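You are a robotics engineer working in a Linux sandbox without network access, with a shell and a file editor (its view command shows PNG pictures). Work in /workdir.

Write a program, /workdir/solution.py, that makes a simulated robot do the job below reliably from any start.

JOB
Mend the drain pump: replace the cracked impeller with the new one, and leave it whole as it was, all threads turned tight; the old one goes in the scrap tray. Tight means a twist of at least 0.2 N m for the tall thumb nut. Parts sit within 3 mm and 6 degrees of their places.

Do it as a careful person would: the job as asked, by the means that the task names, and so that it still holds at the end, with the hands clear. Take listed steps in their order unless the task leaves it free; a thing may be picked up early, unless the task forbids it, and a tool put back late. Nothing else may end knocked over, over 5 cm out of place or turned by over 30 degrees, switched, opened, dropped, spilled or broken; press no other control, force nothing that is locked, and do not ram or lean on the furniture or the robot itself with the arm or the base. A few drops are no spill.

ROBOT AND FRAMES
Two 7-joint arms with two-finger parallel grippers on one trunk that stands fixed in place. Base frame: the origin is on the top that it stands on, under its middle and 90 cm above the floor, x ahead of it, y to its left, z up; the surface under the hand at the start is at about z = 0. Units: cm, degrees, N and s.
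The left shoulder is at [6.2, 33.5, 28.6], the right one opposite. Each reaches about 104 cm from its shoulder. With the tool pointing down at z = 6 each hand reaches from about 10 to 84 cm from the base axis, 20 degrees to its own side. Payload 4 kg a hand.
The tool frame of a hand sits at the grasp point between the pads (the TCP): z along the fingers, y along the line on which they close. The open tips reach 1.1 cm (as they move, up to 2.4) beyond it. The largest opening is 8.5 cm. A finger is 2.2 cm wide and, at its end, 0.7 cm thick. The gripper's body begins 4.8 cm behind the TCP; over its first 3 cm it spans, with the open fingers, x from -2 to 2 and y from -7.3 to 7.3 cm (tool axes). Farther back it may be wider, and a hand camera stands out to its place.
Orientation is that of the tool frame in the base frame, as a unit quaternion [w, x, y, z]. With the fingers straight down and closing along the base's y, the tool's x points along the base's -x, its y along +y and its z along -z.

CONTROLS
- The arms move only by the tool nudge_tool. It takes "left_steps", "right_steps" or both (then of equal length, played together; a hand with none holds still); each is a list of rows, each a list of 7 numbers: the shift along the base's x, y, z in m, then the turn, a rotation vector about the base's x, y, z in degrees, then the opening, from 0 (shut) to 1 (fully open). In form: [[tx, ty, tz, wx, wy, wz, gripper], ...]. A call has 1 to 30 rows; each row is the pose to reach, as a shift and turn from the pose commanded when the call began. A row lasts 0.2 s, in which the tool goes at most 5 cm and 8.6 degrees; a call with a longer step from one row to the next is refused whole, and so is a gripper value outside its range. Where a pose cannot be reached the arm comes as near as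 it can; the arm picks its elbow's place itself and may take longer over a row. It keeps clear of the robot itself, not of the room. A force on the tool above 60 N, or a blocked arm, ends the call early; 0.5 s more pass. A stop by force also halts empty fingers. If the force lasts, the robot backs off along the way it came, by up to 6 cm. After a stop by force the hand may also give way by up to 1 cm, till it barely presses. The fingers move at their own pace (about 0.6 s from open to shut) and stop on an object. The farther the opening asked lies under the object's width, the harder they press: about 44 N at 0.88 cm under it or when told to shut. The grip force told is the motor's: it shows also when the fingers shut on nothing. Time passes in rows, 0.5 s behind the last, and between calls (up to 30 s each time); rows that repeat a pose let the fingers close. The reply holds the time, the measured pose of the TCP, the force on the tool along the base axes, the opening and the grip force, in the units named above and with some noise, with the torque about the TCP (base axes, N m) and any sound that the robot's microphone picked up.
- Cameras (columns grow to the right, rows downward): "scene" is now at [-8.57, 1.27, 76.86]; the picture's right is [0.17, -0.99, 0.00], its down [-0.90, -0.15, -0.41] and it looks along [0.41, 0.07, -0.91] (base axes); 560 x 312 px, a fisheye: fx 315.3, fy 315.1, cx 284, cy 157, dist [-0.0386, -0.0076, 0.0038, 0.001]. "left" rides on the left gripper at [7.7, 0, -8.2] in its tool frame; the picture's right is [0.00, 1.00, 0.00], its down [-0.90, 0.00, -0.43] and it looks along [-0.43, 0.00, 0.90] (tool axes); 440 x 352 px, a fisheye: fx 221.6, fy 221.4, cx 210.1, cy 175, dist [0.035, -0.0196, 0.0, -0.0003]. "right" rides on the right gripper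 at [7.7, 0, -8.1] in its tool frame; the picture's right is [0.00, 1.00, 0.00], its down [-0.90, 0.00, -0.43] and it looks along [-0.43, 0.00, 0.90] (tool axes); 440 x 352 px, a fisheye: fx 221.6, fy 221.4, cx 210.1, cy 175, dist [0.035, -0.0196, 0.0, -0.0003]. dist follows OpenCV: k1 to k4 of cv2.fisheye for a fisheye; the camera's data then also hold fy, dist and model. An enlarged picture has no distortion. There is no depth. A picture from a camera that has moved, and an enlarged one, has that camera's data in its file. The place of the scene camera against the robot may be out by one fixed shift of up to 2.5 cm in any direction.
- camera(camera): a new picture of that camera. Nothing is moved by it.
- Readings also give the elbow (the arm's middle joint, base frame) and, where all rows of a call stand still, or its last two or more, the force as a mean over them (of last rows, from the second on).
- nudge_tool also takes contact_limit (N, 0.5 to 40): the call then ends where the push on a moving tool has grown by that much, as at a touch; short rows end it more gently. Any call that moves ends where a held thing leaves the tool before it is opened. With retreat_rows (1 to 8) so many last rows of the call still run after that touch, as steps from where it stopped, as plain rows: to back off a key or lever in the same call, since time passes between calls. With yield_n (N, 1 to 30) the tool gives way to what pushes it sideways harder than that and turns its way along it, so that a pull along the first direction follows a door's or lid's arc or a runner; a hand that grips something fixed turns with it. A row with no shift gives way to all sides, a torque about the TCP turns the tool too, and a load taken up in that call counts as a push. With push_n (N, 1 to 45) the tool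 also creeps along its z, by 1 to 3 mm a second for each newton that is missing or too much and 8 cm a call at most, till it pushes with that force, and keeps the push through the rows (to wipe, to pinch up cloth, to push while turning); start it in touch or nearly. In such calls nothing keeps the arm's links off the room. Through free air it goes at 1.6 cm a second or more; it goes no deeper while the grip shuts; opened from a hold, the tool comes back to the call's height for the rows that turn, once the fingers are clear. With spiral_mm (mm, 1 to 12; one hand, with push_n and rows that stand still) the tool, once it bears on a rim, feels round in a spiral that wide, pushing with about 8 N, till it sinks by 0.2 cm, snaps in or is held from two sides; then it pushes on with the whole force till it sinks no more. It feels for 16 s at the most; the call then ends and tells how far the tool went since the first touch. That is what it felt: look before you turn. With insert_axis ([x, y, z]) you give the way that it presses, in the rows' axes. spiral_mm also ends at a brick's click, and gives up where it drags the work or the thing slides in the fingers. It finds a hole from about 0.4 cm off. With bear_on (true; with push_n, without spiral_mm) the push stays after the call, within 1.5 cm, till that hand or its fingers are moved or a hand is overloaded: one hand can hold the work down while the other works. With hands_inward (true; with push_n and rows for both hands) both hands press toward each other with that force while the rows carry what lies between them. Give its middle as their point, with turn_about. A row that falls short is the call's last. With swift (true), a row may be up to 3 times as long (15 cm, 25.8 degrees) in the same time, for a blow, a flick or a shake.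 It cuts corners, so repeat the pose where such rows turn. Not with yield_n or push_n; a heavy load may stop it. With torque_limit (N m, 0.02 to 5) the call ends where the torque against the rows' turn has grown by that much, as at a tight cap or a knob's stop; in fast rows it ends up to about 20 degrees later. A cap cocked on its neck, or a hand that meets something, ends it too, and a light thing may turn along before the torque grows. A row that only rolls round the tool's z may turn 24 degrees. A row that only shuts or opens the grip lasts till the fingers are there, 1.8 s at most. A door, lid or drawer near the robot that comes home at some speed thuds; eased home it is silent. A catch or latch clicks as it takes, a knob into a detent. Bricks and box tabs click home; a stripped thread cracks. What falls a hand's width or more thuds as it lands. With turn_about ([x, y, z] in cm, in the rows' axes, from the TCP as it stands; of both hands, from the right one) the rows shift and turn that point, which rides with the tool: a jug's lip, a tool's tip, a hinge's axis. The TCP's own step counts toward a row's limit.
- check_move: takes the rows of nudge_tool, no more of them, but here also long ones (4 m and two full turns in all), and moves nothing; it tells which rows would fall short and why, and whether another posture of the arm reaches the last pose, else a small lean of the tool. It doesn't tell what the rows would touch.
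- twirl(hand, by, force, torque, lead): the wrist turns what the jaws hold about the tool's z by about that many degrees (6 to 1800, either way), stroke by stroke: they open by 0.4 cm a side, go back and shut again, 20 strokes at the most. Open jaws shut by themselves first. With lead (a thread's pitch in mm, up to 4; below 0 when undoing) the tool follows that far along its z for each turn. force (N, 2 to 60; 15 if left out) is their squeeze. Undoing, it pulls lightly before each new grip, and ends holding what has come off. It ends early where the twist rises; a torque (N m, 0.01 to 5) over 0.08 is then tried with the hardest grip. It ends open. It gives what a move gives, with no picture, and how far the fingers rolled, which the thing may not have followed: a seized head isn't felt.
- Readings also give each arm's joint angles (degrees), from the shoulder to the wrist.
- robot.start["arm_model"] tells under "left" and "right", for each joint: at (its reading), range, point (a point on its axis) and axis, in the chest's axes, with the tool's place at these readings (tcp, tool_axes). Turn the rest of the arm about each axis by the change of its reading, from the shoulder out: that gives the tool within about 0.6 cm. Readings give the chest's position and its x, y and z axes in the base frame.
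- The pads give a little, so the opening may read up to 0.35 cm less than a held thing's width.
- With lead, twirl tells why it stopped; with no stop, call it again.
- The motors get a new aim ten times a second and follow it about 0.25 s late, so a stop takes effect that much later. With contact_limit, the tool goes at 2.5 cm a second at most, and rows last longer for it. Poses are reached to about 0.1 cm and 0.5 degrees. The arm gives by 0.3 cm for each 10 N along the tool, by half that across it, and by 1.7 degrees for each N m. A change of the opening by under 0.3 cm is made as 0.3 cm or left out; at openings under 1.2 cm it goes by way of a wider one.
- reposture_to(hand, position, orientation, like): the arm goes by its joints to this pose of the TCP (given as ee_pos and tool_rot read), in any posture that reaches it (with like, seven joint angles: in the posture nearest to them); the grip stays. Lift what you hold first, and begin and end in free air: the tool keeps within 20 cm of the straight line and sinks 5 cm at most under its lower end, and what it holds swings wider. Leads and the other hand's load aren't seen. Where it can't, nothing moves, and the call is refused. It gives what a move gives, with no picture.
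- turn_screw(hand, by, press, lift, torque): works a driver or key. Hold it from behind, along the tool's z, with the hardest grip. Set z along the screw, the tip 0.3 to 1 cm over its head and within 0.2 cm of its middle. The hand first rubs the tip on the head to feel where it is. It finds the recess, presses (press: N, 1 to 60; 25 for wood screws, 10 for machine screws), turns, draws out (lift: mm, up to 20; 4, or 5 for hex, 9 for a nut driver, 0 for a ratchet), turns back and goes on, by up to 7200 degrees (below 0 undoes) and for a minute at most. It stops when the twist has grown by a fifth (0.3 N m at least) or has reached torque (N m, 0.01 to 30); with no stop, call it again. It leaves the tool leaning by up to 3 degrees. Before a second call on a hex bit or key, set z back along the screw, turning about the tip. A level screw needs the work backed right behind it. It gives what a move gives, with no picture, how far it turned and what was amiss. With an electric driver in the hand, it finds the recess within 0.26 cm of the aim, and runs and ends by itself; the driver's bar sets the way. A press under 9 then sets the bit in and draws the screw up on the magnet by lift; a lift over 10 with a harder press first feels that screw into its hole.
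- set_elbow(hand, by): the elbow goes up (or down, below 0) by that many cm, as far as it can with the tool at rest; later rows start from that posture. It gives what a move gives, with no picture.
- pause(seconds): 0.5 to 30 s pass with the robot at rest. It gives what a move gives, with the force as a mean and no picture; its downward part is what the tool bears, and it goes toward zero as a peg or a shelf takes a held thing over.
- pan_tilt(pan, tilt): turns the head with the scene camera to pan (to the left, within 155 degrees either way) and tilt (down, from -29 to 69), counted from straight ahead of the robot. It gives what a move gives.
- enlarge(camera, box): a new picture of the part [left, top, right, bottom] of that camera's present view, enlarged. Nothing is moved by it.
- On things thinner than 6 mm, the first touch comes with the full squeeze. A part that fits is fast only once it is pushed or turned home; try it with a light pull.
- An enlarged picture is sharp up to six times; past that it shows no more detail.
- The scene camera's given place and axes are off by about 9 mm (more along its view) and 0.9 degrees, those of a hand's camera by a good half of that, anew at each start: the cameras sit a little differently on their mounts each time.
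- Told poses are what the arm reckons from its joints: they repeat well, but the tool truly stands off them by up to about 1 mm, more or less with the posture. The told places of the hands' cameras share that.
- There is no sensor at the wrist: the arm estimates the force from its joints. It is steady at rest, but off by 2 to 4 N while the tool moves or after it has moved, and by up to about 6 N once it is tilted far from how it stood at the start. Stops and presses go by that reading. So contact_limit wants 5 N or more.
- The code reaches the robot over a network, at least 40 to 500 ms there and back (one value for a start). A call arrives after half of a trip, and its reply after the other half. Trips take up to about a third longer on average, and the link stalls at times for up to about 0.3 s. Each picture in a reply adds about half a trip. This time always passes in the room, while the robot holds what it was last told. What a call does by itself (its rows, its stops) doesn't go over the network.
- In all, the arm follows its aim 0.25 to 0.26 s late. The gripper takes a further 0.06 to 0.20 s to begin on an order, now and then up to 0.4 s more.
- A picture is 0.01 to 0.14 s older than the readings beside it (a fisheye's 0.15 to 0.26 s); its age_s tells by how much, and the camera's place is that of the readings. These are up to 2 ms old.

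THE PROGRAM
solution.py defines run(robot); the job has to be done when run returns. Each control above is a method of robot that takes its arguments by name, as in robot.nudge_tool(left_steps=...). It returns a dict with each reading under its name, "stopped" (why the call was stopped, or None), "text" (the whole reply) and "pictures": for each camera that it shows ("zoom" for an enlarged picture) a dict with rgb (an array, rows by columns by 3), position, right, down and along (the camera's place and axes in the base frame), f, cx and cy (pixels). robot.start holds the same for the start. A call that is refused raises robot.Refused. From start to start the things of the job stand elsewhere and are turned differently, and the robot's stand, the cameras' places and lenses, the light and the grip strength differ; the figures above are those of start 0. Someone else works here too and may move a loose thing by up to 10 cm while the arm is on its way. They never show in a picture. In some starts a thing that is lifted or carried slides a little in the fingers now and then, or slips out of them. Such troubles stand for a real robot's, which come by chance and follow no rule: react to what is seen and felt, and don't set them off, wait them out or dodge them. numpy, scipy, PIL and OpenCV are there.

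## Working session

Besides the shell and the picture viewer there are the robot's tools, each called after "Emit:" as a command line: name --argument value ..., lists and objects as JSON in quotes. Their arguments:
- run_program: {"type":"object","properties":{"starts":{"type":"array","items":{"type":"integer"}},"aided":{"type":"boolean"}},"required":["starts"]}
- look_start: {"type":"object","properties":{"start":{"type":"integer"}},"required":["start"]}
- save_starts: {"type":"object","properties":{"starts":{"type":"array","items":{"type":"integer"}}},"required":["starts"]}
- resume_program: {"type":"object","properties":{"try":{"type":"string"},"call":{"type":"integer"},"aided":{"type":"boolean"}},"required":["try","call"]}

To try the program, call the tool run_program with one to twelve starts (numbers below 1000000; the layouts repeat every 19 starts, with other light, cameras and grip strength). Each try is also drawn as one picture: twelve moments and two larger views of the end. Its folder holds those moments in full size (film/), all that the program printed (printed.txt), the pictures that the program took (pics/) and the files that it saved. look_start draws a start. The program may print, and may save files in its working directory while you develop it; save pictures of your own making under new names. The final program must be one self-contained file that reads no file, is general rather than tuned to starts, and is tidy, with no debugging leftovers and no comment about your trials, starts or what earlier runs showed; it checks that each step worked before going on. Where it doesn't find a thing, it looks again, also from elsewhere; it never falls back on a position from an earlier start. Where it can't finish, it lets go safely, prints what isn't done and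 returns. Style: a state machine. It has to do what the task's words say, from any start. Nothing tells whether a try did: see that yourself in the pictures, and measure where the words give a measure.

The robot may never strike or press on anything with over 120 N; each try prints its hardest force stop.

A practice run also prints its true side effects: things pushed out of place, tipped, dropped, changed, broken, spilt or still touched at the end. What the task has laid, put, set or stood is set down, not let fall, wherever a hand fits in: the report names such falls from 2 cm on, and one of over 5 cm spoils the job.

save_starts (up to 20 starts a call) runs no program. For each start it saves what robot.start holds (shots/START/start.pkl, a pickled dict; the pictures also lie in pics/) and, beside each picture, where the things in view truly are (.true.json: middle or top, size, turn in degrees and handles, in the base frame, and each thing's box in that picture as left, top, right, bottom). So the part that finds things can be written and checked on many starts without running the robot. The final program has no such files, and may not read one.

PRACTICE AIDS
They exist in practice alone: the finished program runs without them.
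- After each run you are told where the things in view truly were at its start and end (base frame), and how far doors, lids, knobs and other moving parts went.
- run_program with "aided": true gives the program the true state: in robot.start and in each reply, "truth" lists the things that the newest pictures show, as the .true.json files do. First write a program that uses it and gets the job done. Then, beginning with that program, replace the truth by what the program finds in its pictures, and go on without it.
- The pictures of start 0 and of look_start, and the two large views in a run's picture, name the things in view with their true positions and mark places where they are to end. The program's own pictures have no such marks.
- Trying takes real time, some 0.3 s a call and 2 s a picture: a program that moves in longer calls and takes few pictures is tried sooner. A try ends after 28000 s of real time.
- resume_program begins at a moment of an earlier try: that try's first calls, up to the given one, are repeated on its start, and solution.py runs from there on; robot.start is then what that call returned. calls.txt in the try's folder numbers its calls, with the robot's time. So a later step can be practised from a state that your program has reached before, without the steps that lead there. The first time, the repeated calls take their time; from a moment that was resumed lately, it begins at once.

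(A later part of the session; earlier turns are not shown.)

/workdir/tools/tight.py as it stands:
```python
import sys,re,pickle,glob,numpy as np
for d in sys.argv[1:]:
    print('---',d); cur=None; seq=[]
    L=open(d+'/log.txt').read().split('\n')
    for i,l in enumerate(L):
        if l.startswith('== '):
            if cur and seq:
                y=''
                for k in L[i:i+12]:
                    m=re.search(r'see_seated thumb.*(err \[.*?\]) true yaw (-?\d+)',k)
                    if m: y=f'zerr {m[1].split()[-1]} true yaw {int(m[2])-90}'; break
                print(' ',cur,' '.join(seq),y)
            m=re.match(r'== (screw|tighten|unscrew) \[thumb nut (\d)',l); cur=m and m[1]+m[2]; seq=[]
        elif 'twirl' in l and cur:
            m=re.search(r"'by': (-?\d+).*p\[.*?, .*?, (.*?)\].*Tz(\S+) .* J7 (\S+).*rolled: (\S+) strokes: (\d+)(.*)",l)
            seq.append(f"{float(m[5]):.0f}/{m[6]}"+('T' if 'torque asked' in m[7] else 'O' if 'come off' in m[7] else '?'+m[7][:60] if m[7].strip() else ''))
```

Emit:
run_program --starts '[34,32,35,49]' --aided true

```text
start 34: the program ran to its end; ended at 1764 s after 369 calls; force stops 0; side effects: none; picture: runs/022_start34/film.png
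truly, at the start (base frame, cm): pump motor middle [28.5, 11.0, 5.4], turned -90.0 degrees; new impeller middle [26.5, -20.0, 1.8], turned -90.0 degrees; pump housing middle [28.6, 11.0, 10.4], turned -90.0 degrees; tall thumb nut middle [33.9, 11.0, 9.9], turned -90.0 degrees; tall thumb nut middle [26.2, 15.9, 9.9], turned -90.0 degrees; tall thumb nut middle [26.2, 6.1, 9.9], turned -90.0 degrees; scrap top [23.5, 30.0, 1.3], turned -90.0 degrees; starch trigger middle [40.4, 60.4, 18.1], turned to -0.0 degrees (shut 0.0, open 20.0); stain remover trigger middle [56.5, 59.7, 18.1], turned to -0.0 degrees (shut 0.0, open 20.0); starch spray bottle middle [43.9, 61.0, 11.6], turned -170.0 degrees; stain remover spray bottle middle [59.9, 61.0, 11.6], turned -160.0 degrees; iron heat dial middle [57.5, 28.5, 7.9], turned to 0.0 degrees (shut 0.0, open 270.0); leaflet middle [54.0, -12.8, 13.7], turned -90.0 degrees; iron middle [57.5, 30.0, 7.6], turned -90.0 degrees; iron plug middle [67.8, -5.0, 17.2], turned -90.0 degrees; blue project board middle [29.5, 11.0, 0.5], turned -90.0 degrees
truly, at the end (base frame, cm): pump motor middle [28.6, 11.0, 5.4], turned -90.0 degrees; new impeller middle [28.6, 11.0, 8.2], turned -90.0 degrees; pump housing middle [28.7, 11.0, 10.4], turned -90.0 degrees; shaft cap middle [28.6, 11.0, 9.9], turned -70.0 degrees; tall thumb nut middle [34.0, 11.0, 9.9], turned -101.0 degrees; tall thumb nut middle [26.3, 15.9, 9.9], turned -126.0 degrees; tall thumb nut middle [26.3, 6.1, 9.9], turned -124.0 degrees; cracked impeller middle [23.5, 30.1, 2.2], turned -50.0 degrees; scrap top [23.5, 30.0, 1.3], turned -90.0 degrees; starch trigger middle [40.4, 60.4, 18.1], turned to -0.0 degrees (shut 0.0, open 20.0); starch spray bottle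 middle [43.9, 61.0, 11.6], turned -170.0 degrees; stain remover trigger middle [56.5, 59.7, 18.1], turned to -0.0 degrees (shut 0.0, open 20.0); blue project board middle [29.5, 11.0, 0.5], turned -90.0 degrees; scrap tray middle [23.5, 30.0, 2.3], turned -90.0 degrees; clothes brush middle [26.0, 61.0, 1.8], turned -176.0 degrees; iron heat dial middle [57.5, 28.5, 7.9], turned to 0.0 degrees (shut 0.0, open 270.0)
truly, parts that move: starch trigger turns from 0 (shut) to 20 (open) degrees: -0 at the start, -0 to -0 on the way, -0 at the end; stain remover trigger turns from 0 (shut) to 20 (open) degrees: -0 at the start, -0 to -0 on the way, -0 at the end; iron heat dial turns from 0 (shut) to 270 (open) degrees: 0 at the start, 0 to 0 on the way, 0 at the end; steamer lid turns from 0 (shut) to 95 (open) degrees: -0 at the start, -0 to -0 on the way, -0 at the end; steam button slides from 0 (shut) to 3 (open) mm: -0 at the start, -0 to -0 on the way, -0 at the end

start 32: the program ran to its end; ended at 1807 s after 376 calls; force stops 0; side effects: none; picture: runs/022_start32/film.png
truly, at the start (base frame, cm): pump motor middle [28.5, 11.0, 5.4], turned -90.0 degrees; new impeller middle [26.5, -20.0, 1.8], turned -90.0 degrees; pump housing middle [28.6, 11.0, 10.4], turned -90.0 degrees; shaft cap middle [28.5, 11.0, 9.9], turned -90.0 degrees; tall thumb nut middle [33.9, 11.0, 9.9], turned -90.0 degrees; tall thumb nut middle [26.2, 15.9, 9.9], turned -90.0 degrees; tall thumb nut middle [26.2, 6.1, 9.9], turned -90.0 degrees; cracked impeller middle [28.5, 11.0, 8.2], turned -90.0 degrees; scrap top [23.5, 30.0, 1.3], turned -90.0 degrees; stain remover trigger middle [56.5, 59.7, 18.1], turned to -0.0 degrees (shut 0.0, open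 20.0); starch spray bottle middle [43.9, 61.0, 11.6], turned -170.0 degrees; stain remover spray bottle middle [59.9, 60.9, 11.6], turned -160.0 degrees; leaflet middle [54.0, -12.8, 13.7], turned -90.0 degrees; blue project board middle [29.5, 11.0, 0.5], turned -90.0 degrees; iron plug middle [67.8, -5.0, 17.2], turned -90.0 degrees; clothes brush middle [26.0, 61.0, 1.8], turned -176.0 degrees
truly, at the end (base frame, cm): pump motor middle [28.6, 11.1, 5.4], turned -90.0 degrees; new impeller middle [28.6, 11.2, 8.2], turned -90.0 degrees; pump housing middle [28.6, 11.2, 10.4], turned -90.0 degrees; shaft cap middle [28.6, 11.1, 9.9], turned -157.0 degrees; tall thumb nut middle [34.0, 11.1, 9.9], turned -112.0 degrees; tall thumb nut middle [26.3, 16.0, 9.9], turned -124.0 degrees; tall thumb nut middle [26.3, 6.2, 9.9], turned -117.0 degrees; cracked impeller middle [23.5, 30.1, 2.2], turned -50.0 degrees; scrap top [23.5, 30.0, 1.3], turned -90.0 degrees; starch trigger middle [40.4, 60.3, 18.1], turned to -0.0 degrees (shut 0.0, open 20.0); starch spray bottle middle [43.9, 61.0, 11.6], turned -170.0 degrees; stain remover trigger middle [56.5, 59.7, 18.1], turned to -0.0 degrees (shut 0.0, open 20.0); blue project board middle [29.5, 11.0, 0.5], turned -90.0 degrees; scrap tray middle [23.5, 30.0, 2.3], turned -90.0 degrees; clothes brush middle [26.0, 61.0, 1.8], turned -176.0 degrees; iron heat dial middle [57.5, 28.5, 7.9], turned to 0.0 degrees (shut 0.0, open 270.0)
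truly, parts that move: stain remover trigger turns from 0 (shut) to 20 (open) degrees: -0 at the start, -0 to -0 on the way, -0 at the end; iron heat dial turns from 0 (shut) to 270 (open) degrees: 0 at the start, 0 to 0 on the way, 0 at the end; starch trigger turns from 0 (shut) to 20 (open) degrees: -0 at the start, -0 to -0 on the way, -0 at the end; steamer lid turns from 0 (shut) to 95 (open) degrees: -0 at the start, -0 to -0 on the way, -0 at the end; steam button slides from 0 (shut) to 3 (open) mm: -0 at the start, -0 to -0 on the way, -0 at the end; steamer switch turns from 0 (shut) to 50 (open) degrees: -0 at the start, -0 to -0 on the way, -0 at the end

start 35: the program ran to its end; ended at 1761 s after 367 calls; force stops 0; side effects: none; picture: runs/022_start35/film.png
truly, at the start (base frame, cm): pump motor middle [33.5, 11.0, 5.4], turned -90.0 degrees; new impeller middle [31.5, -20.0, 1.8], turned -90.0 degrees; pump housing middle [33.6, 11.0, 10.4], turned -90.0 degrees; tall thumb nut middle [38.9, 11.0, 9.9], turned -90.0 degrees; tall thumb nut middle [31.2, 15.9, 9.9], turned -90.0 degrees; tall thumb nut middle [31.2, 6.1, 9.9], turned -90.0 degrees; scrap top [28.5, 30.0, 1.3], turned -90.0 degrees; stain remover trigger middle [61.5, 59.7, 18.1], turned to -0.0 degrees (shut 0.0, open 20.0); starch trigger middle [45.4, 60.3, 18.1], turned to -0.0 degrees (shut 0.0, open 20.0); starch spray bottle middle [48.9, 61.0, 11.6], turned -170.0 degrees; stain remover spray bottle middle [64.9, 60.9, 11.6], turned -160.0 degrees; iron heat dial middle [62.5, 28.5, 7.9], turned to 0.0 degrees (shut 0.0, open 270.0); iron middle [62.5, 30.0, 7.6], turned -90.0 degrees; leaflet middle [59.0, -12.8, 13.7], turned -90.0 degrees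; blue project board middle [34.5, 11.0, 0.5], turned -90.0 degrees; clothes brush middle [31.0, 61.0, 1.8], turned -176.0 degrees
truly, at the end (base frame, cm): pump motor middle [33.5, 11.1, 5.4], turned -90.0 degrees; new impeller middle [33.6, 11.1, 8.2], turned -90.0 degrees; pump housing middle [33.6, 11.1, 10.4], turned -90.0 degrees; shaft cap middle [33.5, 11.1, 9.9], turned -94.0 degrees; tall thumb nut middle [38.9, 11.0, 9.9], turned -92.0 degrees; tall thumb nut middle [31.3, 16.0, 9.9], turned -126.0 degrees; tall thumb nut middle [31.2, 6.2, 9.9], turned -115.0 degrees; cracked impeller middle [28.6, 30.0, 2.2], turned -50.0 degrees; scrap top [28.5, 30.0, 1.3], turned -90.0 degrees; starch trigger middle [45.4, 60.3, 18.1], turned to -0.0 degrees (shut 0.0, open 20.0); starch spray bottle middle [48.9, 61.0, 11.6], turned -170.0 degrees; blue project board middle [34.5, 11.0, 0.5], turned -90.0 degrees; scrap tray middle [28.5, 30.0, 2.3], turned -90.0 degrees; clothes brush middle [31.0, 61.0, 1.8], turned -176.0 degrees; stain remover trigger middle [61.5, 59.7, 18.1], turned to -0.0 degrees (shut 0.0, open 20.0); iron heat dial middle [62.5, 28.5, 7.9], turned to 0.0 degrees (shut 0.0, open 270.0)
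truly, parts that move: stain remover trigger turns from 0 (shut) to 20 (open) degrees: -0 at the start, -0 to -0 on the way, -0 at the end; starch trigger turns from 0 (shut) to 20 (open) degrees: -0 at the start, -0 to -0 on the way, -0 at the end; iron heat dial turns from 0 (shut) to 270 (open) degrees: 0 at the start, 0 to 0 on the way, 0 at the end; steamer lid turns from 0 (shut) to 95 (open) degrees: -0 at the start, -0 to -0 on the way, -0 at the end; steam button slides from 0 (shut) to 3 (open) mm: -0 at the start, -0 to -0 on the way, -0 at the end

start 49: the program ran to its end; ended at 1898 s after 377 calls; force stops 0; side effects: none; picture: runs/022_start49/film.png
truly, at the start (base frame, cm): pump motor middle [28.5, 11.0, 5.4], turned -90.0 degrees; new impeller middle [26.5, -20.0, 1.8], turned -90.0 degrees; pump housing middle [28.6, 11.0, 10.4], turned -90.0 degrees; shaft cap middle [28.5, 11.0, 9.9], turned -90.0 degrees; tall thumb nut middle [33.9, 11.0, 9.9], turned -90.0 degrees; tall thumb nut middle [26.2, 15.9, 9.9], turned -90.0 degrees; tall thumb nut middle [26.2, 6.1, 9.9], turned -90.0 degrees; cracked impeller middle [28.5, 11.0, 8.2], turned -90.0 degrees; scrap top [23.5, 30.0, 1.3], turned -90.0 degrees; starch trigger middle [40.4, 60.3, 18.1], turned to -0.0 degrees (shut 0.0, open 20.0); stain remover trigger middle [56.5, 59.7, 18.1], turned to -0.0 degrees (shut 0.0, open 20.0); starch spray bottle middle [43.9, 61.0, 11.6], turned -170.0 degrees; leaflet middle [54.0, -12.8, 13.7], turned -90.0 degrees; blue project board middle [29.5, 11.0, 0.5], turned -90.0 degrees; iron plug middle [67.8, -5.0, 17.2], turned -90.0 degrees; stain remover spray bottle middle [59.9, 60.9, 11.6], turned -160.0 degrees
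truly, at the end (base frame, cm): pump motor middle [28.6, 11.0, 5.4], turned -90.0 degrees; new impeller middle [28.6, 11.0, 8.2], turned -90.0 degrees; pump housing middle [28.8, 11.1, 10.4], turned -90.0 degrees; shaft cap middle [28.6, 11.0, 9.9], turned 29.0 degrees; tall thumb nut middle [34.0, 11.0, 9.9], turned -101.0 degrees; tall thumb nut middle [26.4, 15.9, 9.9], turned -129.0 degrees; tall thumb nut middle [26.3, 6.2, 9.9], turned -124.0 degrees; cracked impeller middle [23.6, 30.0, 2.2], turned -50.0 degrees; scrap top [23.5, 30.0, 1.3], turned -90.0 degrees; starch trigger middle [40.4, 60.3, 18.1], turned to -0.0 degrees (shut 0.0, open 20.0); starch spray bottle middle [43.9, 61.0, 11.6], turned -170.0 degrees; stain remover trigger middle [56.5, 59.7, 18.1], turned to -0.0 degrees (shut 0.0, open 20.0); blue project board middle [29.5, 11.0, 0.5], turned -90.0 degrees; scrap tray middle [23.5, 30.0, 2.3], turned -90.0 degrees; clothes brush middle [26.0, 61.0, 1.8], turned -176.0 degrees; iron heat dial middle [57.5, 28.5, 7.9], turned to 0.0 degrees (shut 0.0, open 270.0)
truly, parts that move: starch trigger turns from 0 (shut) to 20 (open) degrees: -0 at the start, -0 to -0 on the way, -0 at the end; stain remover trigger turns from 0 (shut) to 20 (open) degrees: -0 at the start, -0 to -0 on the way, -0 at the end; iron heat dial turns from 0 (shut) to 270 (open) degrees: 0 at the start, 0 to 0 on the way, 0 at the end; steamer lid turns from 0 (shut) to 95 (open) degrees: -0 at the start, -0 to -0 on the way, -0 at the end; steamer switch turns from 0 (shut) to 50 (open) degrees: -0 at the start, -0 to -0 on the way, -0 at the end
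```

```bash
cd /workdir; ls runs | tail -20; python3 tools/tight.py runs/022_start* 2>&1 | head -120
```

```text
017_start12
017_start13
017_start16
017_start2
017_start26
017_start5
019_start12
019_start35
019_start38
019_start42
020_start37
020_start38
020_start42
020_start48
021_start0
021_start6
022_start32
022_start34
022_start35
022_start49
--- runs/022_start32
  unscrew1 -860/6 -720/5 -720/5O 
  unscrew2 -860/6 -720/5 -720/5O 
  unscrew3 -691/6 -720/5 -720/5 -180/2O 
  tighten3 980/6 720/5 476/5T 1/2T 1/2T zerr 0.13] true yaw -117
  tighten2 980/6 900/6 295/4T 1/2T 1/2T zerr 0.21] true yaw -124
  tighten1 980/6 900/6 296/4T 1/2T 1/2T zerr 0.06] true yaw -112
--- runs/022_start34
  unscrew1 -681/6 -720/5 -720/5 -180/2O 
  unscrew2 -860/6 -720/5 -720/5O 
  unscrew3 -691/6 -720/5 -720/5 -180/2O 
  tighten3 980/6 900/6 296/4T 0/2T 0/2T zerr 0.16] true yaw -124
  tighten2 980/6 900/6 296/4T 0/2T 1/2T zerr 0.16] true yaw -126
  tighten1 980/6 900/6 270/4T 1/2T 1/2T zerr 0.07] true yaw -101
--- runs/022_start35
  unscrew1 -850/6 -720/5 -720/5O 
  unscrew2 -671/6 -720/5 -720/5 -180/2O 
  unscrew3 -870/6 -720/5 -720/5O 
  tighten3 990/6 900/6 295/4T 1/2T 1/2T zerr 0.13] true yaw -115
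  tighten2 970/6 900/6 295/4T 0/2T 1/2T zerr 0.13] true yaw -126
  tighten1 970/6 720/5 476/5T 1/2T 1/2T zerr 0.11] true yaw -92
--- runs/022_start49
  unscrew1 -681/6 -720/5 -720/5 -180/2O 
  unscrew2 -681/6 -720/5 -720/5 -180/2O 
  unscrew3 -691/6 -720/5 -720/5 -180/2O 
  tighten3 980/6 900/6 295/4T 0/2T 0/2T zerr 0.14] true yaw -124
  tighten2 980/6 890/6 306/4T 1/2T 0/2T zerr 0.12] true yaw -129
  tighten1 980/6 900/6 270/4T 1/2T 0/2T zerr 0.16] true yaw -101
```

```bash
cd /workdir; cat tools/mk.sh; cat tools/brief.sh; wc -l src/*.py; cat src/5_job.py
```

```text
#!/bin/bash
# mk.sh [extra dev files]: builds solution.py; "final" builds it without hooks
cd /workdir
cat src/[1-9]_*.py > dev/final.py
if [ "$1" == final ]; then cp dev/final.py solution.py; else cat dev/final.py dev/hooks.py "$@" > solution.py; fi
python3 -m py_compile solution.py && wc -l dev/final.py
#!/bin/bash
# brief.sh LOG: states on one line, with the notable events between
grep -v "^   \.[0-9]\| see .* True\|undisturbed True" "$1" | sed -E 's/( [01]\.[0-9]{2}\/[0-9]+)+//; s/ cpu .*//; s/np.float64//g; s/ +/ /g' | awk '/^== /{s=$2; if($2=="approach"||$2=="carry"){match($0,/goal [a-z]+/); s=s"("substr($0,RSTART+5,RLENGTH-5)")"}; if ($2=="approach") s=s"@"$(NF-2); printf "%s ", s; nl=1; next} {if(nl)print ""; nl=0; print substr($0,1,170)}'
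  304 src/1_shapes.py
  273 src/2_sight.py
  153 src/3_arm.py
  154 src/4_bench.py
  622 src/5_job.py
 1506 total
# --------------------------------------------------------------------------------------------- job

PARK, CLEAR, SCRAP, SEAT = "set aside", "moved out of the way", "put in the scrap tray", "fitted"
LOOKOUTS = [tool_pose((x, y, 30), -10) for x, y in
            ((32, 2), (31, 18), (32, -16), (41, 6), (24, 10), (41, -14), (25, 23), (30, -30), (22, -6))]
IDLE_PLACE = np.array([32.0, 54.0, 33.0])   # with the left hand here, its upper arm can stand upright
TWIRLS = 5                              # enough for a whole thread
ASIDE = (0, 0, 0.12, -0.12)             # where the tries of an insertion aim, along the line of sight
TIGHT = 0.3                             # N m
TRIES = 16                              # goes at one task


class Repair:
    """The state machine. Each state is a method that returns the next one, or None at the end."""

    def __init__(self, robot):
        self.robot = robot
        self.arm = Arm(robot, "right")
        self.eye = Eye(robot, self.arm)
        self.bench = bench = Bench(self.arm)
        self.tasks = [(part, PARK) for part in (*bench.nuts, bench.housing, bench.cap)] + [(bench.old, SCRAP)]
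        self.tasks += [(part, SEAT) for part in (bench.new, bench.cap, bench.housing, *reversed(bench.nuts))]
        self.tries = Counter()          # goes at each task
        self.finished = set()           # tasks that were seen through
        self.goal = None                # where the part goes now: PARK may come before the task's own goal
        self.hold = None                # the planned tool pose in the part's frame
        self.place = None               # the planned pose of the part at its goal
        self.misses = 0                 # failed insertions in the present hold
        self.reviewed = False           # everything has been looked at since the last descent

    def run(self):
        state = self.survey
        while state:
            try:
                state = state()
            except Slipped:
                state = self.recover
            except (Stuck, self.robot.Refused) as trouble:
                print(f"Stopping: {trouble}")
                state = None if state == self.give_up else self.give_up
        for part, goal in self.tasks:
            print(f"Not done: the {part.name} is not {goal}.")

    @property
    def part(self):
        return self.tasks[0][0]

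    def count_try(self):
        self.tries[self.tasks[0]] += 1
        if self.tries[self.tasks[0]] > TRIES:
            raise Stuck(f"too many tries with the {self.part.name}")

    def need(self, part, goal):
        """Make sure that the things for a task have been found."""
        for thing in (part, self.bench.tray) if goal == SCRAP else (part,):
            if thing.pose is None:
                raise Stuck(f"can't find the {thing.name}")

    # ---- moving

    def over(self, tool):
        """The tool pose, lifted so that the hand and its load pass over everything on the board."""
        points, load = hull(0.0), self.arm.load
        lowest = apply(tool, points)[:, 2].min()
        if load:
            rim = lattice([-load.radius, load.radius], [-load.radius, load.radius], [0, load.height])
            lowest = min(lowest, apply(tool @ load.offset, rim)[..., 2].min())
        return raised(tool, max(0, self.bench.top() + 1.2 - lowest))

    def travel(self, tool, opening=None):
        """Rise, then go to above a tool pose. A pose that is out of reach is noted as a snag."""
        start, end = self.over(self.arm.pose), self.over(tool)
        pace = 2.0 if self.arm.load else 4.0
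        if start[2, 3] > self.arm.level + 0.3:
            self.arm.move(start, pace=pace)
        if (self.arm.move(end, opening=opening, pace=pace)
                or self.arm.move(raised(self.arm.pose, 5), raised(end, 5), end, pace=pace)):
            return True
        self.bench.snags.append(tool)
        return False

    def descend(self, tool):
        """Line up over a tool pose, then go down to it unless something is in the way."""
        self.reviewed = False
        if norm((tool - self.arm.pose)[:2, 3]) > 0.15 or norm(turn_of(tool @ inv(self.arm.pose))) > 1:
            self.arm.move(raised(tool, self.arm.level - tool[2, 3]), pace=2.0)
        return self.arm.feel(tool)

    def go_to_lookout(self, lookout):
        if norm((lookout - self.arm.pose)[:3, 3]) > 1:
            self.travel(lookout, None if self.arm.load else FULL_OPENING)

    def let_go(self):
        self.arm.load = None
        self.part.ride(None)
        self.arm.jaws(self.part.grip.gape)

    def turn_nut(self, angle, until, **limits):
        """Twirl the nut on its stud, setting the hand back to its height now and then, until it stops so."""
        nut, arm = self.part, self.arm
        level = (self.bench.motor.pose @ nut.seat @ grasp(nut))[2, 3] + THREAD_LENGTH / 2
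        for _ in range(TWIRLS):
            if abs(level - arm.level) > 0.15:
                arm.shift((level - arm.level) * UP, 1)
            if until in arm.twirl(angle, **limits):
                return True
        return False

    # ---- looking

    def see(self, thing, reach=1.0, around=None):
        """Look where a thing should be, and correct its pose. False if it isn't there."""
        before, grain = thing.pose, grain_of(thing)
        view = self.eye.zoom(*(around or (thing.middle, thing.size + reach)))
        scene = self.bench.scene()
        if reach > 2 * grain:
            thing.pose = sweep(view, thing, scene, level_shifts(reach, grain), grain)[1]
        if settle([view], thing, scene, STANDING, 2 * grain, SURE).share > SURE:
            return True
        thing.pose = before
        return False

    def see_pump(self, part, reach=1.0):
        """Look at the pump round the seat of a part."""
        place = apply(self.bench.motor.pose @ part.seat, UP)
        return self.see(self.bench.motor, reach, (place, 5.5 if part in self.bench.nuts else 8.0))

    def see_part(self, part, reach=1.0):
        """Look at a part, or at the pump if the part is on it."""
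        return self.see_pump(part, reach) if part.carrier is self.bench.motor else self.see(part, reach)

    def see_seated(self, part):
        """Look for a part on its stud or shaft, home or not, and note how high it sits."""
        part.mount(self.bench.motor)
        view = self.eye.zoom(part.middle + part.entry / 2 * UP, part.size + 1.5)
        scene, grain = self.bench.scene(), grain_of(part)
        part.pose = sweep(view, part, scene, np.outer(np.arange(0, part.entry, grain), UP), grain)[1]
        if fit([view], part, scene, THREADED, pose(part.middle), 2 * grain)[0] > SURE:
            return True
        part.ride(None)
        return False

    def see_load(self):
        """Measure how the part sits between the fingers. False if it can't be made out."""
        part = self.arm.load
        before, grain = part.offset, grain_of(part)
        view = self.eye.zoom(part.middle, part.size + 1.3)
        scene = self.bench.scene()

        def between_pads():
            return pose(apply(part.pose, part.grip.level * UP), turn_of(self.arm.pose))

        share = fit([view], part, scene, GRIPPED, between_pads(), grain)[0]
        options = [(share + (0.05 if abs((part.offset - before)[0, 3]) < 0.15 else -0.1), part.offset)]
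        for start, reach in ((part.offset, 0.0), (part.offset, 2.0), (before, 2.0)):
            part.offset = start
            shifts = lattice(span(reach / 4, grain), 0, span(reach, grain)).reshape(-1, 3) @ self.arm.pose[:3, :3].T
            part.pose = sweep(view, part, scene, shifts, grain)[1]
            options.append((fit([view], part, scene, SLIDING, between_pads(), 3 * grain)[0], part.offset))
        share, found = max(options, key=lambda option: option[0])
        part.offset = found if share > SURE else before
        return share > SURE

    def hold_known(self):
        """Whether the part is seen between the fingers, or has been taken anew often enough to go by feel."""
        return self.see_load() or self.tries[self.tasks[0]] > 3

    def undisturbed(self):
        """Whether all things round the hand still stand where they were last seen."""
        if self.reviewed:
            return True
        view, scene = self.eye.whole(), self.bench.scene()
        for thing in self.bench.loose(known=True):
            before = thing.pose
            share, count = fit([view], thing, scene, STANDING, pose(thing.middle), 0.4)
            thing.pose = before
            if count > 40 and share < 0.3:
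                return False
        return True

    def look_aside(self, thing, view):
        """A close view of a thing from another side than the given view, or None if the arm can't get there."""
        place, terrain, points = thing.middle, Terrain(self.bench, None), hull(FULL_OPENING)

        def parallax(tool):
            return angle_between((tool @ self.eye.mount)[:3, 3] - place, view.eye - place)

        tools = [self.over(rolled(tool_pose(place + 12 * UP, 0), roll) @ pose((0, side, 0)))
                 for roll in (0, 60, 120) for side in (10, -10)]
        tools = [tool for tool in tools if parallax(tool) > 15 and terrain.strain(tool, points) < 4]
        if any(self.travel(tool) for tool in sorted(tools, key=parallax, reverse=True)[:2]):
            return self.eye.zoom(place, thing.size + 3.5)
        return None

    def recognise(self, thing, spot, facing, slack):
        """Zoom in on a spot and match the thing there.

        A part, which may lie any way, has to match from two sides: from close by where the arm gets there.
        """
        views, grain = [self.eye.zoom(spot, thing.size + 2.5)], grain_of(thing)
        scene = self.bench.scene() + [thing] + [part for part in self.bench.things if part.carrier is thing]

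        def matches(view, spot):
            return [settle([view], thing, scene, slack, 2.5 * grain)
                    for thing.pose in guesses(view, thing, scene, spot, facing)]

        latest = matches(views[0], spot)
        best = Match(0.0, 0, latest[0].pose) if isinstance(thing, Part) else best_match(thing, latest)
        while isinstance(thing, Part) and len(views) < 3 and best_match(thing, latest).share > SURE:
            thing.pose = best_match(thing, latest).pose
            old, new = views[-1], self.look_aside(thing, views[-1])
            if new is None:
                break
            views.append(new)
            earlier, latest = latest, matches(new, thing.middle)
            found = [match_both(pair, thing, scene, match.pose)
                     for pair, some in (([old, new], earlier), ([new, old], latest))
                     for match in some if match.share > SURE - 0.1]
            best = max(best_match(thing, found), best, key=lambda match: min(match.share, CERTAIN))
        thing.pose = best.pose
        share = best.share * (best.share > SURE and shows_colours(views, thing, scene))
        thing.pose = None
        alike = [best.pose @ spin(turn) for turn in range(0, 360, thing.repeats or 360)]
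        return share, min(alike, key=lambda place: norm(turn_of(spin(-facing) @ place)))

    def find(self, thing, last=None, slack=STANDING):
        """Search for a thing, from one lookout after another, beginning near its last pose."""
        motor = self.bench.motor
        near = None if last is None else last[:3, 3]
        reference = motor.pose if last is None else last
        facing = 0 if reference is None else np.degrees(np.arctan2(reference[1, 0], reference[0, 0]))
        start = self.arm.pose[:3, 3] if near is None else near
        if isinstance(thing, Part) and near is not None and norm((last - motor.pose @ thing.seat)[:2, 3]) < 2:
            self.go_to_lookout(self.over(rolled(tool_pose((motor.pose @ thing.seat)[:3, 3], 0), 100)))
            if self.see_pump(thing, 2.0) and self.see_seated(thing):
                return True
        thing.carrier, thing.offset = None, None
        best = SURE, None
        for lookout in sorted(LOOKOUTS, key=lambda tool: norm((tool[:3, 3] - start)[:2])):
            self.go_to_lookout(lookout)
            for spot in self.bench.likely_spots(self.eye.whole(), thing, near):
                self.go_to_lookout(lookout)
                best = max(best, self.recognise(thing, spot, facing, slack), key=lambda option: option[0])
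                if best[0] > CERTAIN:
                    thing.pose = best[1]
                    return True
        thing.pose = best[1]
        return best[1] is not None

    def find_pump(self, last=None, slack=STANDING):
        if not self.find(self.bench.motor, last, slack):
            raise Stuck("can't find the pump")

    # ---- planning

    def places(self, part, goal, terrain):
        """Groups of poses that the part may take at its goal, the best group first.

        A tipped part is stood upright, or else let go leaning, or else laid where the hand can right it.
        """
        turns = [spin(angle) for angle in range(0, 360, 20)]
        if goal == SEAT:
            seat = self.bench.motor.pose @ part.seat
            return [[seat] if part.repeats else [seat @ turn for turn in turns]]
        if goal == SCRAP:
            floor = raised(self.bench.tray.pose, TRAY_FLOOR)
            return [[floor @ turn @ rest for turn in turns] for rest in (part.rests[0], part.rests[-1])]
        spots, points = self.bench.free_spots(part, terrain), hull(part.grip.gape)
        if not part.tipped:
            return [[pose(spot) @ turn for turn in turns] for spot in spots]
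        stands = [pose(spot) @ turn for spot in spots for turn in turns[::2]]
        handy = [stand for stand in stands if terrain.strain(raised(stand, 4) @ pitch(40) @ DOWN, points) < 6.5]
        leanings = [leaning for leaning in part.leanings if tilt_of(leaning) < part.steady]
        return ([stands] + [[raised(stand @ leaning, 0.6) for stand in stands] for leaning in leanings]
                + [[raised(stand @ rest, 0.6) for stand in handy] for rest in part.rests[1:]])

    def plan_hold(self, part, goal, terrain):
        """The easiest hold that takes the part from where it is to the goal, or None."""
        if part.carrier and part in self.bench.nuts:
            return inv(part.pose) @ rolled(part.pose @ grasp(part), 60)
        points, threading = hull(part.grip.gape), part in self.bench.nuts and goal == SEAT
        tilts = [0] if threading else [90, -90] if part.grip.endwise else span(30 if goal == SEAT else 180, 10)
        holds = []
        for turn, tilt, depth in itertools.product(range(0, 360, 60 if part.repeats == 60 else 20),
                                                   tilts, (1.0, 0.6, 0.3)):
            hold = grasp(part, turn, tilt, depth)
            holds.append((terrain.strain(part.pose @ hold, points) + 4 * (1 - depth), hold))
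        holds.sort(key=lambda option: option[0])
        for places in self.places(part, goal, terrain):
            least, best = np.inf, None
            for strain, hold in holds:
                if strain < least and not threading:
                    strain += terrain.easiest([place @ hold for place in places], points)[0]
                if strain < least:
                    least, best = strain, hold
            if best is not None:
                return best
        return None

    def plan_place(self, goal):
        """The easiest pose at the goal for the part as it is held, or None."""
        part = self.arm.load
        terrain, hold = Terrain(self.bench, part), inv(part.offset)
        if part in self.bench.nuts and goal == SEAT:
            tool = self.bench.motor.pose @ part.seat @ hold
            turn = spin(60 - attitude(tool)[0])
            return self.bench.motor.pose @ part.seat @ turn if norm(attitude(tool)[2]) < 8 else None
        points = hull(part.grip.gape)
        for spare in (0.0,) if goal == SEAT else (0.0, 1.0, 5.0):
            for places in self.places(part, goal, terrain):
                strain, tool = terrain.easiest([raised(place @ hold, spare) for place in places], points)
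                if strain < np.inf:
                    return raised(tool, -spare) @ part.offset
        return None

    # ---- states

    def survey(self):
        """Draw the idle arm back out of the way, and find the board and the pump."""
        idle = Arm(self.robot, "left")
        aside = tool_pose(IDLE_PLACE, 90 * (idle.reading("joint angles")[6] > 0))    # keeps the wrist off its stop
        for _ in range(3):
            if norm((aside - idle.pose)[:3, 3]) > 2:
                idle.shift((aside - idle.pose)[:3, 3], 20, turn_of(aside @ inv(idle.pose)), contact_limit=10)
        self.robot.set_elbow(hand="left", by=15)
        for lookout in LOOKOUTS:
            self.travel(lookout, FULL_OPENING)
            if self.bench.find_board(self.eye.whole()):
                self.find_pump(slack=ROUGH)
                return self.calibrate
        raise Stuck("can't find the board")

    def calibrate(self):
        """Look at the pump from four sides, to learn how the camera sits on the hand."""
        motor, views, places = self.bench.motor, [], []
        above, grain = tool_pose(apply(motor.pose, 20 * UP), 0), grain_of(motor)
        for roll in (135, 45, -45, -135):
            self.travel(rolled(above, roll))
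            view = self.eye.zoom(apply(motor.pose, 7 * UP), 10)
            scene = self.bench.scene()
            motor.pose = sweep(view, motor, scene, level_shifts(3, grain), grain)[1]
            if fit([view], motor, scene, ROUGH, pose(motor.middle), 0.8)[0] < SURE:
                self.count_try()
                self.find_pump(motor.pose, ROUGH)
                return self.calibrate
            views.append(view)
            places.append(motor.pose[:3, 3])
        middle = np.r_[np.mean(places, axis=0)[:2], BOARD_TOP]
        motor.pose = pose(middle, turn_of(motor.pose))
        shift = np.mean([(middle - place) @ view.camera[:3, :3] for view, place in zip(views, places)], axis=0)
        self.eye.error = self.eye.error @ pose(shift)
        if self.eye.calibrate(views, motor, self.bench.scene()) < SURE:
            self.count_try()
            self.eye.error = np.eye(4)
            return self.calibrate
        return self.review

    def review(self):
        """Look at all that stands on the board, and search for what isn't where it was."""
        bench = self.bench

        def in_place(thing):
            self.go_to_lookout(min(LOOKOUTS[:3], key=lambda tool: norm(tool[:3, 3] - thing.middle)))
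            return self.see(thing)

        for thing in sorted(bench.loose(known=True), key=lambda thing: -thing.middle[1]):
            if thing is not bench.motor and not in_place(thing):
                thing.lose()
        for thing in sorted(bench.loose(known=False), key=lambda thing: -thing.size):
            self.find(thing, thing.last)
        if not in_place(bench.motor):
            self.find_pump(bench.motor.pose)
        self.reviewed = True
        return self.carry if self.arm.load else self.choose

    def choose(self):
        """Strike off the tasks that are done, and go on with the first one that isn't."""
        while self.tasks:
            part, goal = self.tasks[0]
            self.need(part, goal)
            if goal in (SEAT, CLEAR):
                done = (part, goal) in self.finished
            elif goal == SCRAP:
                done = self.bench.in_tray(part)
            else:
                done = part.middle[2] < 6 and norm((part.middle - self.bench.motor.middle)[:2]) > 10
            if not done:
                return self.approach
            self.tasks.pop(0)
        return self.inspect

    def approach(self):
        """Plan a hold on the part, go above it and see whether it is there."""
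        self.count_try()
        part, goal = self.tasks[0]
        terrain, part.tipped = Terrain(self.bench, part), tilt_of(part.pose) > 20
        ways = [(PARK, grip) for grip in part.grips]
        if goal == SCRAP or (goal == SEAT and not part.carrier):
            ways.insert(0, (goal, part.grips[0]))
        for self.goal, part.grip in ways:
            self.hold = self.plan_hold(part, self.goal, terrain)
            if self.hold is not None:
                break
        else:
            return self.make_room
        before = part.middle
        if not self.travel(part.pose @ self.hold, part.grip.gape):
            return self.approach
        if not (self.see_part(part, 2.0) and self.undisturbed()):
            return self.review
        return self.grip if norm(part.middle - before) < 1.5 else self.approach

    def make_room(self):
        """No hold on the part is free: first move the part next to it."""
        other = self.bench.neighbour(self.part)
        if other is None or (other, CLEAR) in self.tasks:
            raise Stuck(f"no way to get at the {self.part.name}")
        self.bench.snags.append(other.pose)
        self.finished.discard((other, CLEAR))
        self.tasks.insert(0, (other, CLEAR))
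        return self.approach

    def grip(self):
        """Go down round the part, make sure that it is still there, and shut the jaws on it."""
        part, arm, before = self.part, self.arm, self.part.middle
        if not (self.descend(part.pose @ self.hold) and self.see_part(part, 0.0)):
            self.bench.snags.append(part.pose @ self.hold)
            return self.review
        if norm(part.middle - before) > 0.5:
            return self.approach
        arm.move(part.pose @ self.hold)
        if part.carrier and part in self.bench.nuts:
            return self.unscrew
        arm.jaws(part.grip.width - SQUEEZE)
        if abs(arm.width - part.grip.width) < 0.3:
            return self.lift
        self.bench.snags.append(arm.pose)
        return self.recover

    def unscrew(self):
        """Undo the nut until it comes off its thread."""
        nut, arm = self.part, self.arm
        off = self.turn_nut(-1200, "come off")
        if off:
            arm.shift(0.6 * UP)
        arm.unwind()
        if not off:
            return self.recover
        nut.ride(None)
        nut.pose = arm.pose @ inv(grasp(nut))
        return self.lift

    def lift(self):
        """Draw the part, which the jaws have centred, straight up: off its stud or shaft if it is on one."""
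        part, arm = self.part, self.arm
        start = arm.pose
        part.ride(arm)
        part.offset = pose((0, -apply(part.offset, part.grip.level * UP)[1], 0)) @ part.offset
        arm.load, self.misses = part, 0
        if arm.feel(raised(start, part.entry + 0.5), force=20 if part is self.bench.cap else 9):
            return self.carry
        arm.feel(start)
        return self.recover

    def carry(self):
        """Take the part to above its goal, and see that the goal and the hold are as thought."""
        part = self.part
        self.need(part, self.goal)
        place = self.plan_place(self.goal)
        if place is None and self.goal == PARK:
            raise Stuck(f"no room for the {part.name}")
        if place is None or not self.travel(place @ inv(part.offset)):
            self.count_try()
            self.goal = PARK
            return self.carry
        if not self.hold_known() and self.goal == SEAT:
            self.goal = PARK
            return self.carry
        goal_there = (self.see_pump(part, 2.0) if self.goal == SEAT else
                      self.see(self.bench.tray, 2.0) if self.goal == SCRAP else True)
        if not (goal_there and self.undisturbed()):
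            self.count_try()
            return self.review
        self.place = self.plan_place(self.goal)
        if self.place is None or norm((self.place - place)[:3, 3]) > 2.5:
            self.count_try()
            return self.carry
        return self.insert if self.goal == SEAT else self.set_down

    def set_down(self):
        """Lower the part until it touches, let go, and see that it stays."""
        part, arm = self.part, self.arm
        tool = self.place @ inv(part.offset)
        if self.descend(raised(tool, 0.7)) and arm.feel(raised(tool, -0.5), pace=0.15):
            arm.feel(raised(tool, -6), pace=0.3)
        if arm.level > tool[2, 3] + 1.5:
            self.see_load()
            if part.pose[2, 3] > self.place[2, 3] + 1.5:
                self.count_try()
                self.bench.snags.append(tool)
                return self.review
        self.finished.add((part, CLEAR))
        if part.tipped:
            return self.recover
        self.let_go()
        part.pose = self.place
        arm.move(self.over(arm.pose))
        return self.choose if self.see(part) else self.review

    def insert(self):
        """Line the part up just above its stud or shaft, and feel it down."""
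        part, arm, motor = self.part, self.arm, self.bench.motor
        seat = inv(motor.pose) @ self.place

        def tool(height):
            return raised(motor.pose @ seat @ inv(part.offset), height) @ pose((ASIDE[self.misses], 0, 0))

        self.descend(tool(part.entry + 0.5))
        for _ in range(3):
            if not (self.hold_known() and self.see_pump(part, 0.0)):
                self.count_try()
                return self.carry
            off = norm((tool(part.entry + 0.5) - arm.pose)[:3, 3])
            arm.move(tool(part.entry + 0.5), pace=0.5)
            if off < 0.25:
                break
        arm.feel(tool(-0.3), pace=0.15)
        short = arm.level - tool(0)[2, 3]
        if part in self.bench.nuts and 0.2 < short < 1.0:
            return self.screw
        if part is self.bench.cap and abs(short) < 0.4:
            return self.press
        if abs(short) < 0.25:
            return self.confirm
        self.count_try()
        arm.feel(tool(part.entry + 0.5), force=20)
        self.misses += 1
        if self.misses < len(ASIDE):
            return self.insert
        self.goal = PARK
        return self.carry

    def press(self):
        """Push the cap until it snaps home."""
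        arm, pushed, level = self.arm, 0.0, self.arm.level
        while "snap" not in arm.reply["text"] and pushed < 1.5:
            arm.shift(-0.2 * UP, 1)
            pushed += 0.2
        snapped = "snap" in arm.reply["text"]
        arm.shift((pushed - (level - arm.level)) * UP)
        if snapped:
            return self.confirm
        self.count_try()
        return self.lift

    def screw(self):
        """Leave the nut on its stud, and set the hand upright round it."""
        nut = self.part
        self.let_go()
        nut.mount(self.bench.motor)
        self.arm.move(rolled(raised(nut.pose, THREAD_LENGTH / 2) @ grasp(nut), 60))
        return self.tighten

    def tighten(self):
        """Run the nut down. If it stops, and stops again when it is tried anew, give it a last nip."""
        arm = self.arm
        stopped = self.turn_nut(1200, "twist", torque=TIGHT)
        if stopped and "twist" not in arm.twirl(60, torque=TIGHT):
            self.count_try()
            return self.tighten
        if stopped:
            arm.twirl(12, force=60, torque=1.5 * TIGHT)
        arm.unwind()
        return self.confirm if stopped else self.recover

    def confirm(self):
        """Let go of a part that has gone home, and see that it sits in its place."""
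        part, motor = self.part, self.bench.motor
        self.let_go()
        part.mount(motor)
        self.arm.move(raised(self.arm.pose, 4.5))
        self.see_pump(part, 0.0)
        if self.see_seated(part) and norm((part.offset - part.seat)[:3, 3]) < 0.25:
            part.mount(motor)
            self.finished.add((part, SEAT))
            return self.choose
        return self.recover

    def recover(self):
        """The part has slipped out, or isn't as thought: take the hand away and search for it."""
        self.let_go()
        self.part.lose()
        return self.review

    def inspect(self):
        """Make sure that the cracked impeller still lies in the tray."""
        self.tasks.append((self.bench.old, SCRAP))
        self.review()
        self.need(*self.tasks[0])
        if not self.bench.in_tray(self.bench.old):
            return self.choose
        self.tasks.clear()
        return None

    def give_up(self):
        """Set down whatever is in the hand, and take the hand away."""
        arm = self.arm
        try:
            if arm.load:
                place = None if self.bench.motor.pose is None else self.plan_place(PARK)
                if place is not None:
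                    self.travel(place @ inv(arm.load.offset))
                arm.feel(raised(arm.pose, -arm.level), pace=0.3)
                self.let_go()
        except Slipped:
            arm.load = None
        arm.jaws(max(arm.opening, arm.width + 1))
        self.travel(raised(arm.pose, max(0, 25 - arm.level)))


def run(robot):
    Repair(robot).run()
```

```bash
cd /workdir; for d in runs/022_start*; do echo "=== $d"; ls $d; f=$d/log.txt; [ -f $f ] || f=$d/printed.txt; tools/brief.sh $f | grep -v "see_load.* True\|see_seated.* True\| confirm \[\|recognise.* 0.0 at" | cut -c1-900; grep -c "hardest press\|leant" $f; done 2>&1 | head -150
```

```text
=== runs/022_start32
calls.txt
film
film.png
log.txt
o001_whole.jpg
o002_whole.jpg
o003_recognise_pump.jpg
o008_whole.jpg
o009_recognise_scraptray.jpg
o010_whole.jpg
o013_recognise_newimpeller.jpg
o014_see_pump.jpg
o015_see_pump.jpg
o016_see_pump.jpg
o017_see_load_thumbnut1.jpg
o018_whole.jpg
o019_see_thumbnut1.jpg
o020_see_pump.jpg
o021_whole.jpg
o022_see_pump.jpg
o023_see_load_thumbnut2.jpg
o024_whole.jpg
o025_see_thumbnut2.jpg
o026_see_pump.jpg
o027_whole.jpg
o028_see_pump.jpg
o029_see_load_thumbnut3.jpg
o030_whole.jpg
o031_see_thumbnut3.jpg
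o032_see_pump.jpg
o033_whole.jpg
o034_see_pump.jpg
o035_see_load_housing.jpg
o036_whole.jpg
o037_see_housing.jpg
o038_see_pump.jpg
o039_whole.jpg
o040_see_pump.jpg
o041_see_load_shaftcap.jpg
o042_whole.jpg
o043_see_shaftcap.jpg
o044_see_pump.jpg
o045_whole.jpg
o046_see_pump.jpg
o047_see_load_crackedimpeller.jpg
o048_see_scraptray.jpg
o049_whole.jpg
o050_see_crackedimpeller.jpg
o051_see_newimpeller.jpg
o052_whole.jpg
o053_see_newimpeller.jpg
o054_see_load_newimpeller.jpg
o055_see_pump.jpg
o056_whole.jpg
o057_see_load_newimpeller.jpg
o058_see_pump.jpg
o059_see_pump.jpg
o060_see_seated_newimpeller.jpg
o061_see_shaftcap.jpg
o062_whole.jpg
o063_see_shaftcap.jpg
o064_see_load_shaftcap.jpg
o065_see_pump.jpg
o066_whole.jpg
o067_see_load_shaftcap.jpg
o068_see_pump.jpg
o069_see_pump.jpg
o070_see_seated_shaftcap.jpg
o071_see_housing.jpg
o072_whole.jpg
o073_see_housing.jpg
o074_see_load_housing.jpg
o075_see_pump.jpg
o076_whole.jpg
o077_see_load_housing.jpg
o078_see_pump.jpg
o079_see_pump.jpg
o080_see_seated_housing.jpg
o081_see_thumbnut3.jpg
o082_whole.jpg
o083_see_thumbnut3.jpg
o084_see_load_thumbnut3.jpg
o085_see_pump.jpg
o086_whole.jpg
o087_see_load_thumbnut3.jpg
o088_see_pump.jpg
o089_see_pump.jpg
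o090_see_seated_thumbnut3.jpg
o091_see_thumbnut2.jpg
o092_whole.jpg
o093_see_thumbnut2.jpg
o094_see_load_thumbnut2.jpg
o095_see_pump.jpg
o096_whole.jpg
o097_see_load_thumbnut2.jpg
o098_see_pump.jpg
o099_see_pump.jpg
o100_see_seated_thumbnut2.jpg
o101_see_thumbnut1.jpg
o102_whole.jpg
o103_see_thumbnut1.jpg
o104_see_load_thumbnut1.jpg
o105_see_pump.jpg
o106_whole.jpg
o107_see_load_thumbnut1.jpg
o108_see_pump.jpg
o109_see_pump.jpg
o110_see_seated_thumbnut1.jpg
o111_see_crackedimpeller.jpg
o112_see_scraptray.jpg
o113_see_pump.jpg
p001.pkl
p002.pkl
p003.pkl
p004.pkl
p005.pkl
p006.pkl
p007.pkl
p008.pkl
p009.pkl
p010.pkl
p011.pkl
p012.pkl
p013.pkl
p014.pkl
p015.pkl
p016.pkl
p017.pkl
p018.pkl
p019.pkl
p020.pkl
p021.pkl
p022.pkl
p023.pkl
p024.pkl
p025.pkl
p026.pkl
p027.pkl
p028.pkl
p029.pkl
p030.pkl
p031.pkl
p032.pkl
p033.pkl
p034.pkl
p035.pkl
p036.pkl
p037.pkl
p038.pkl
```

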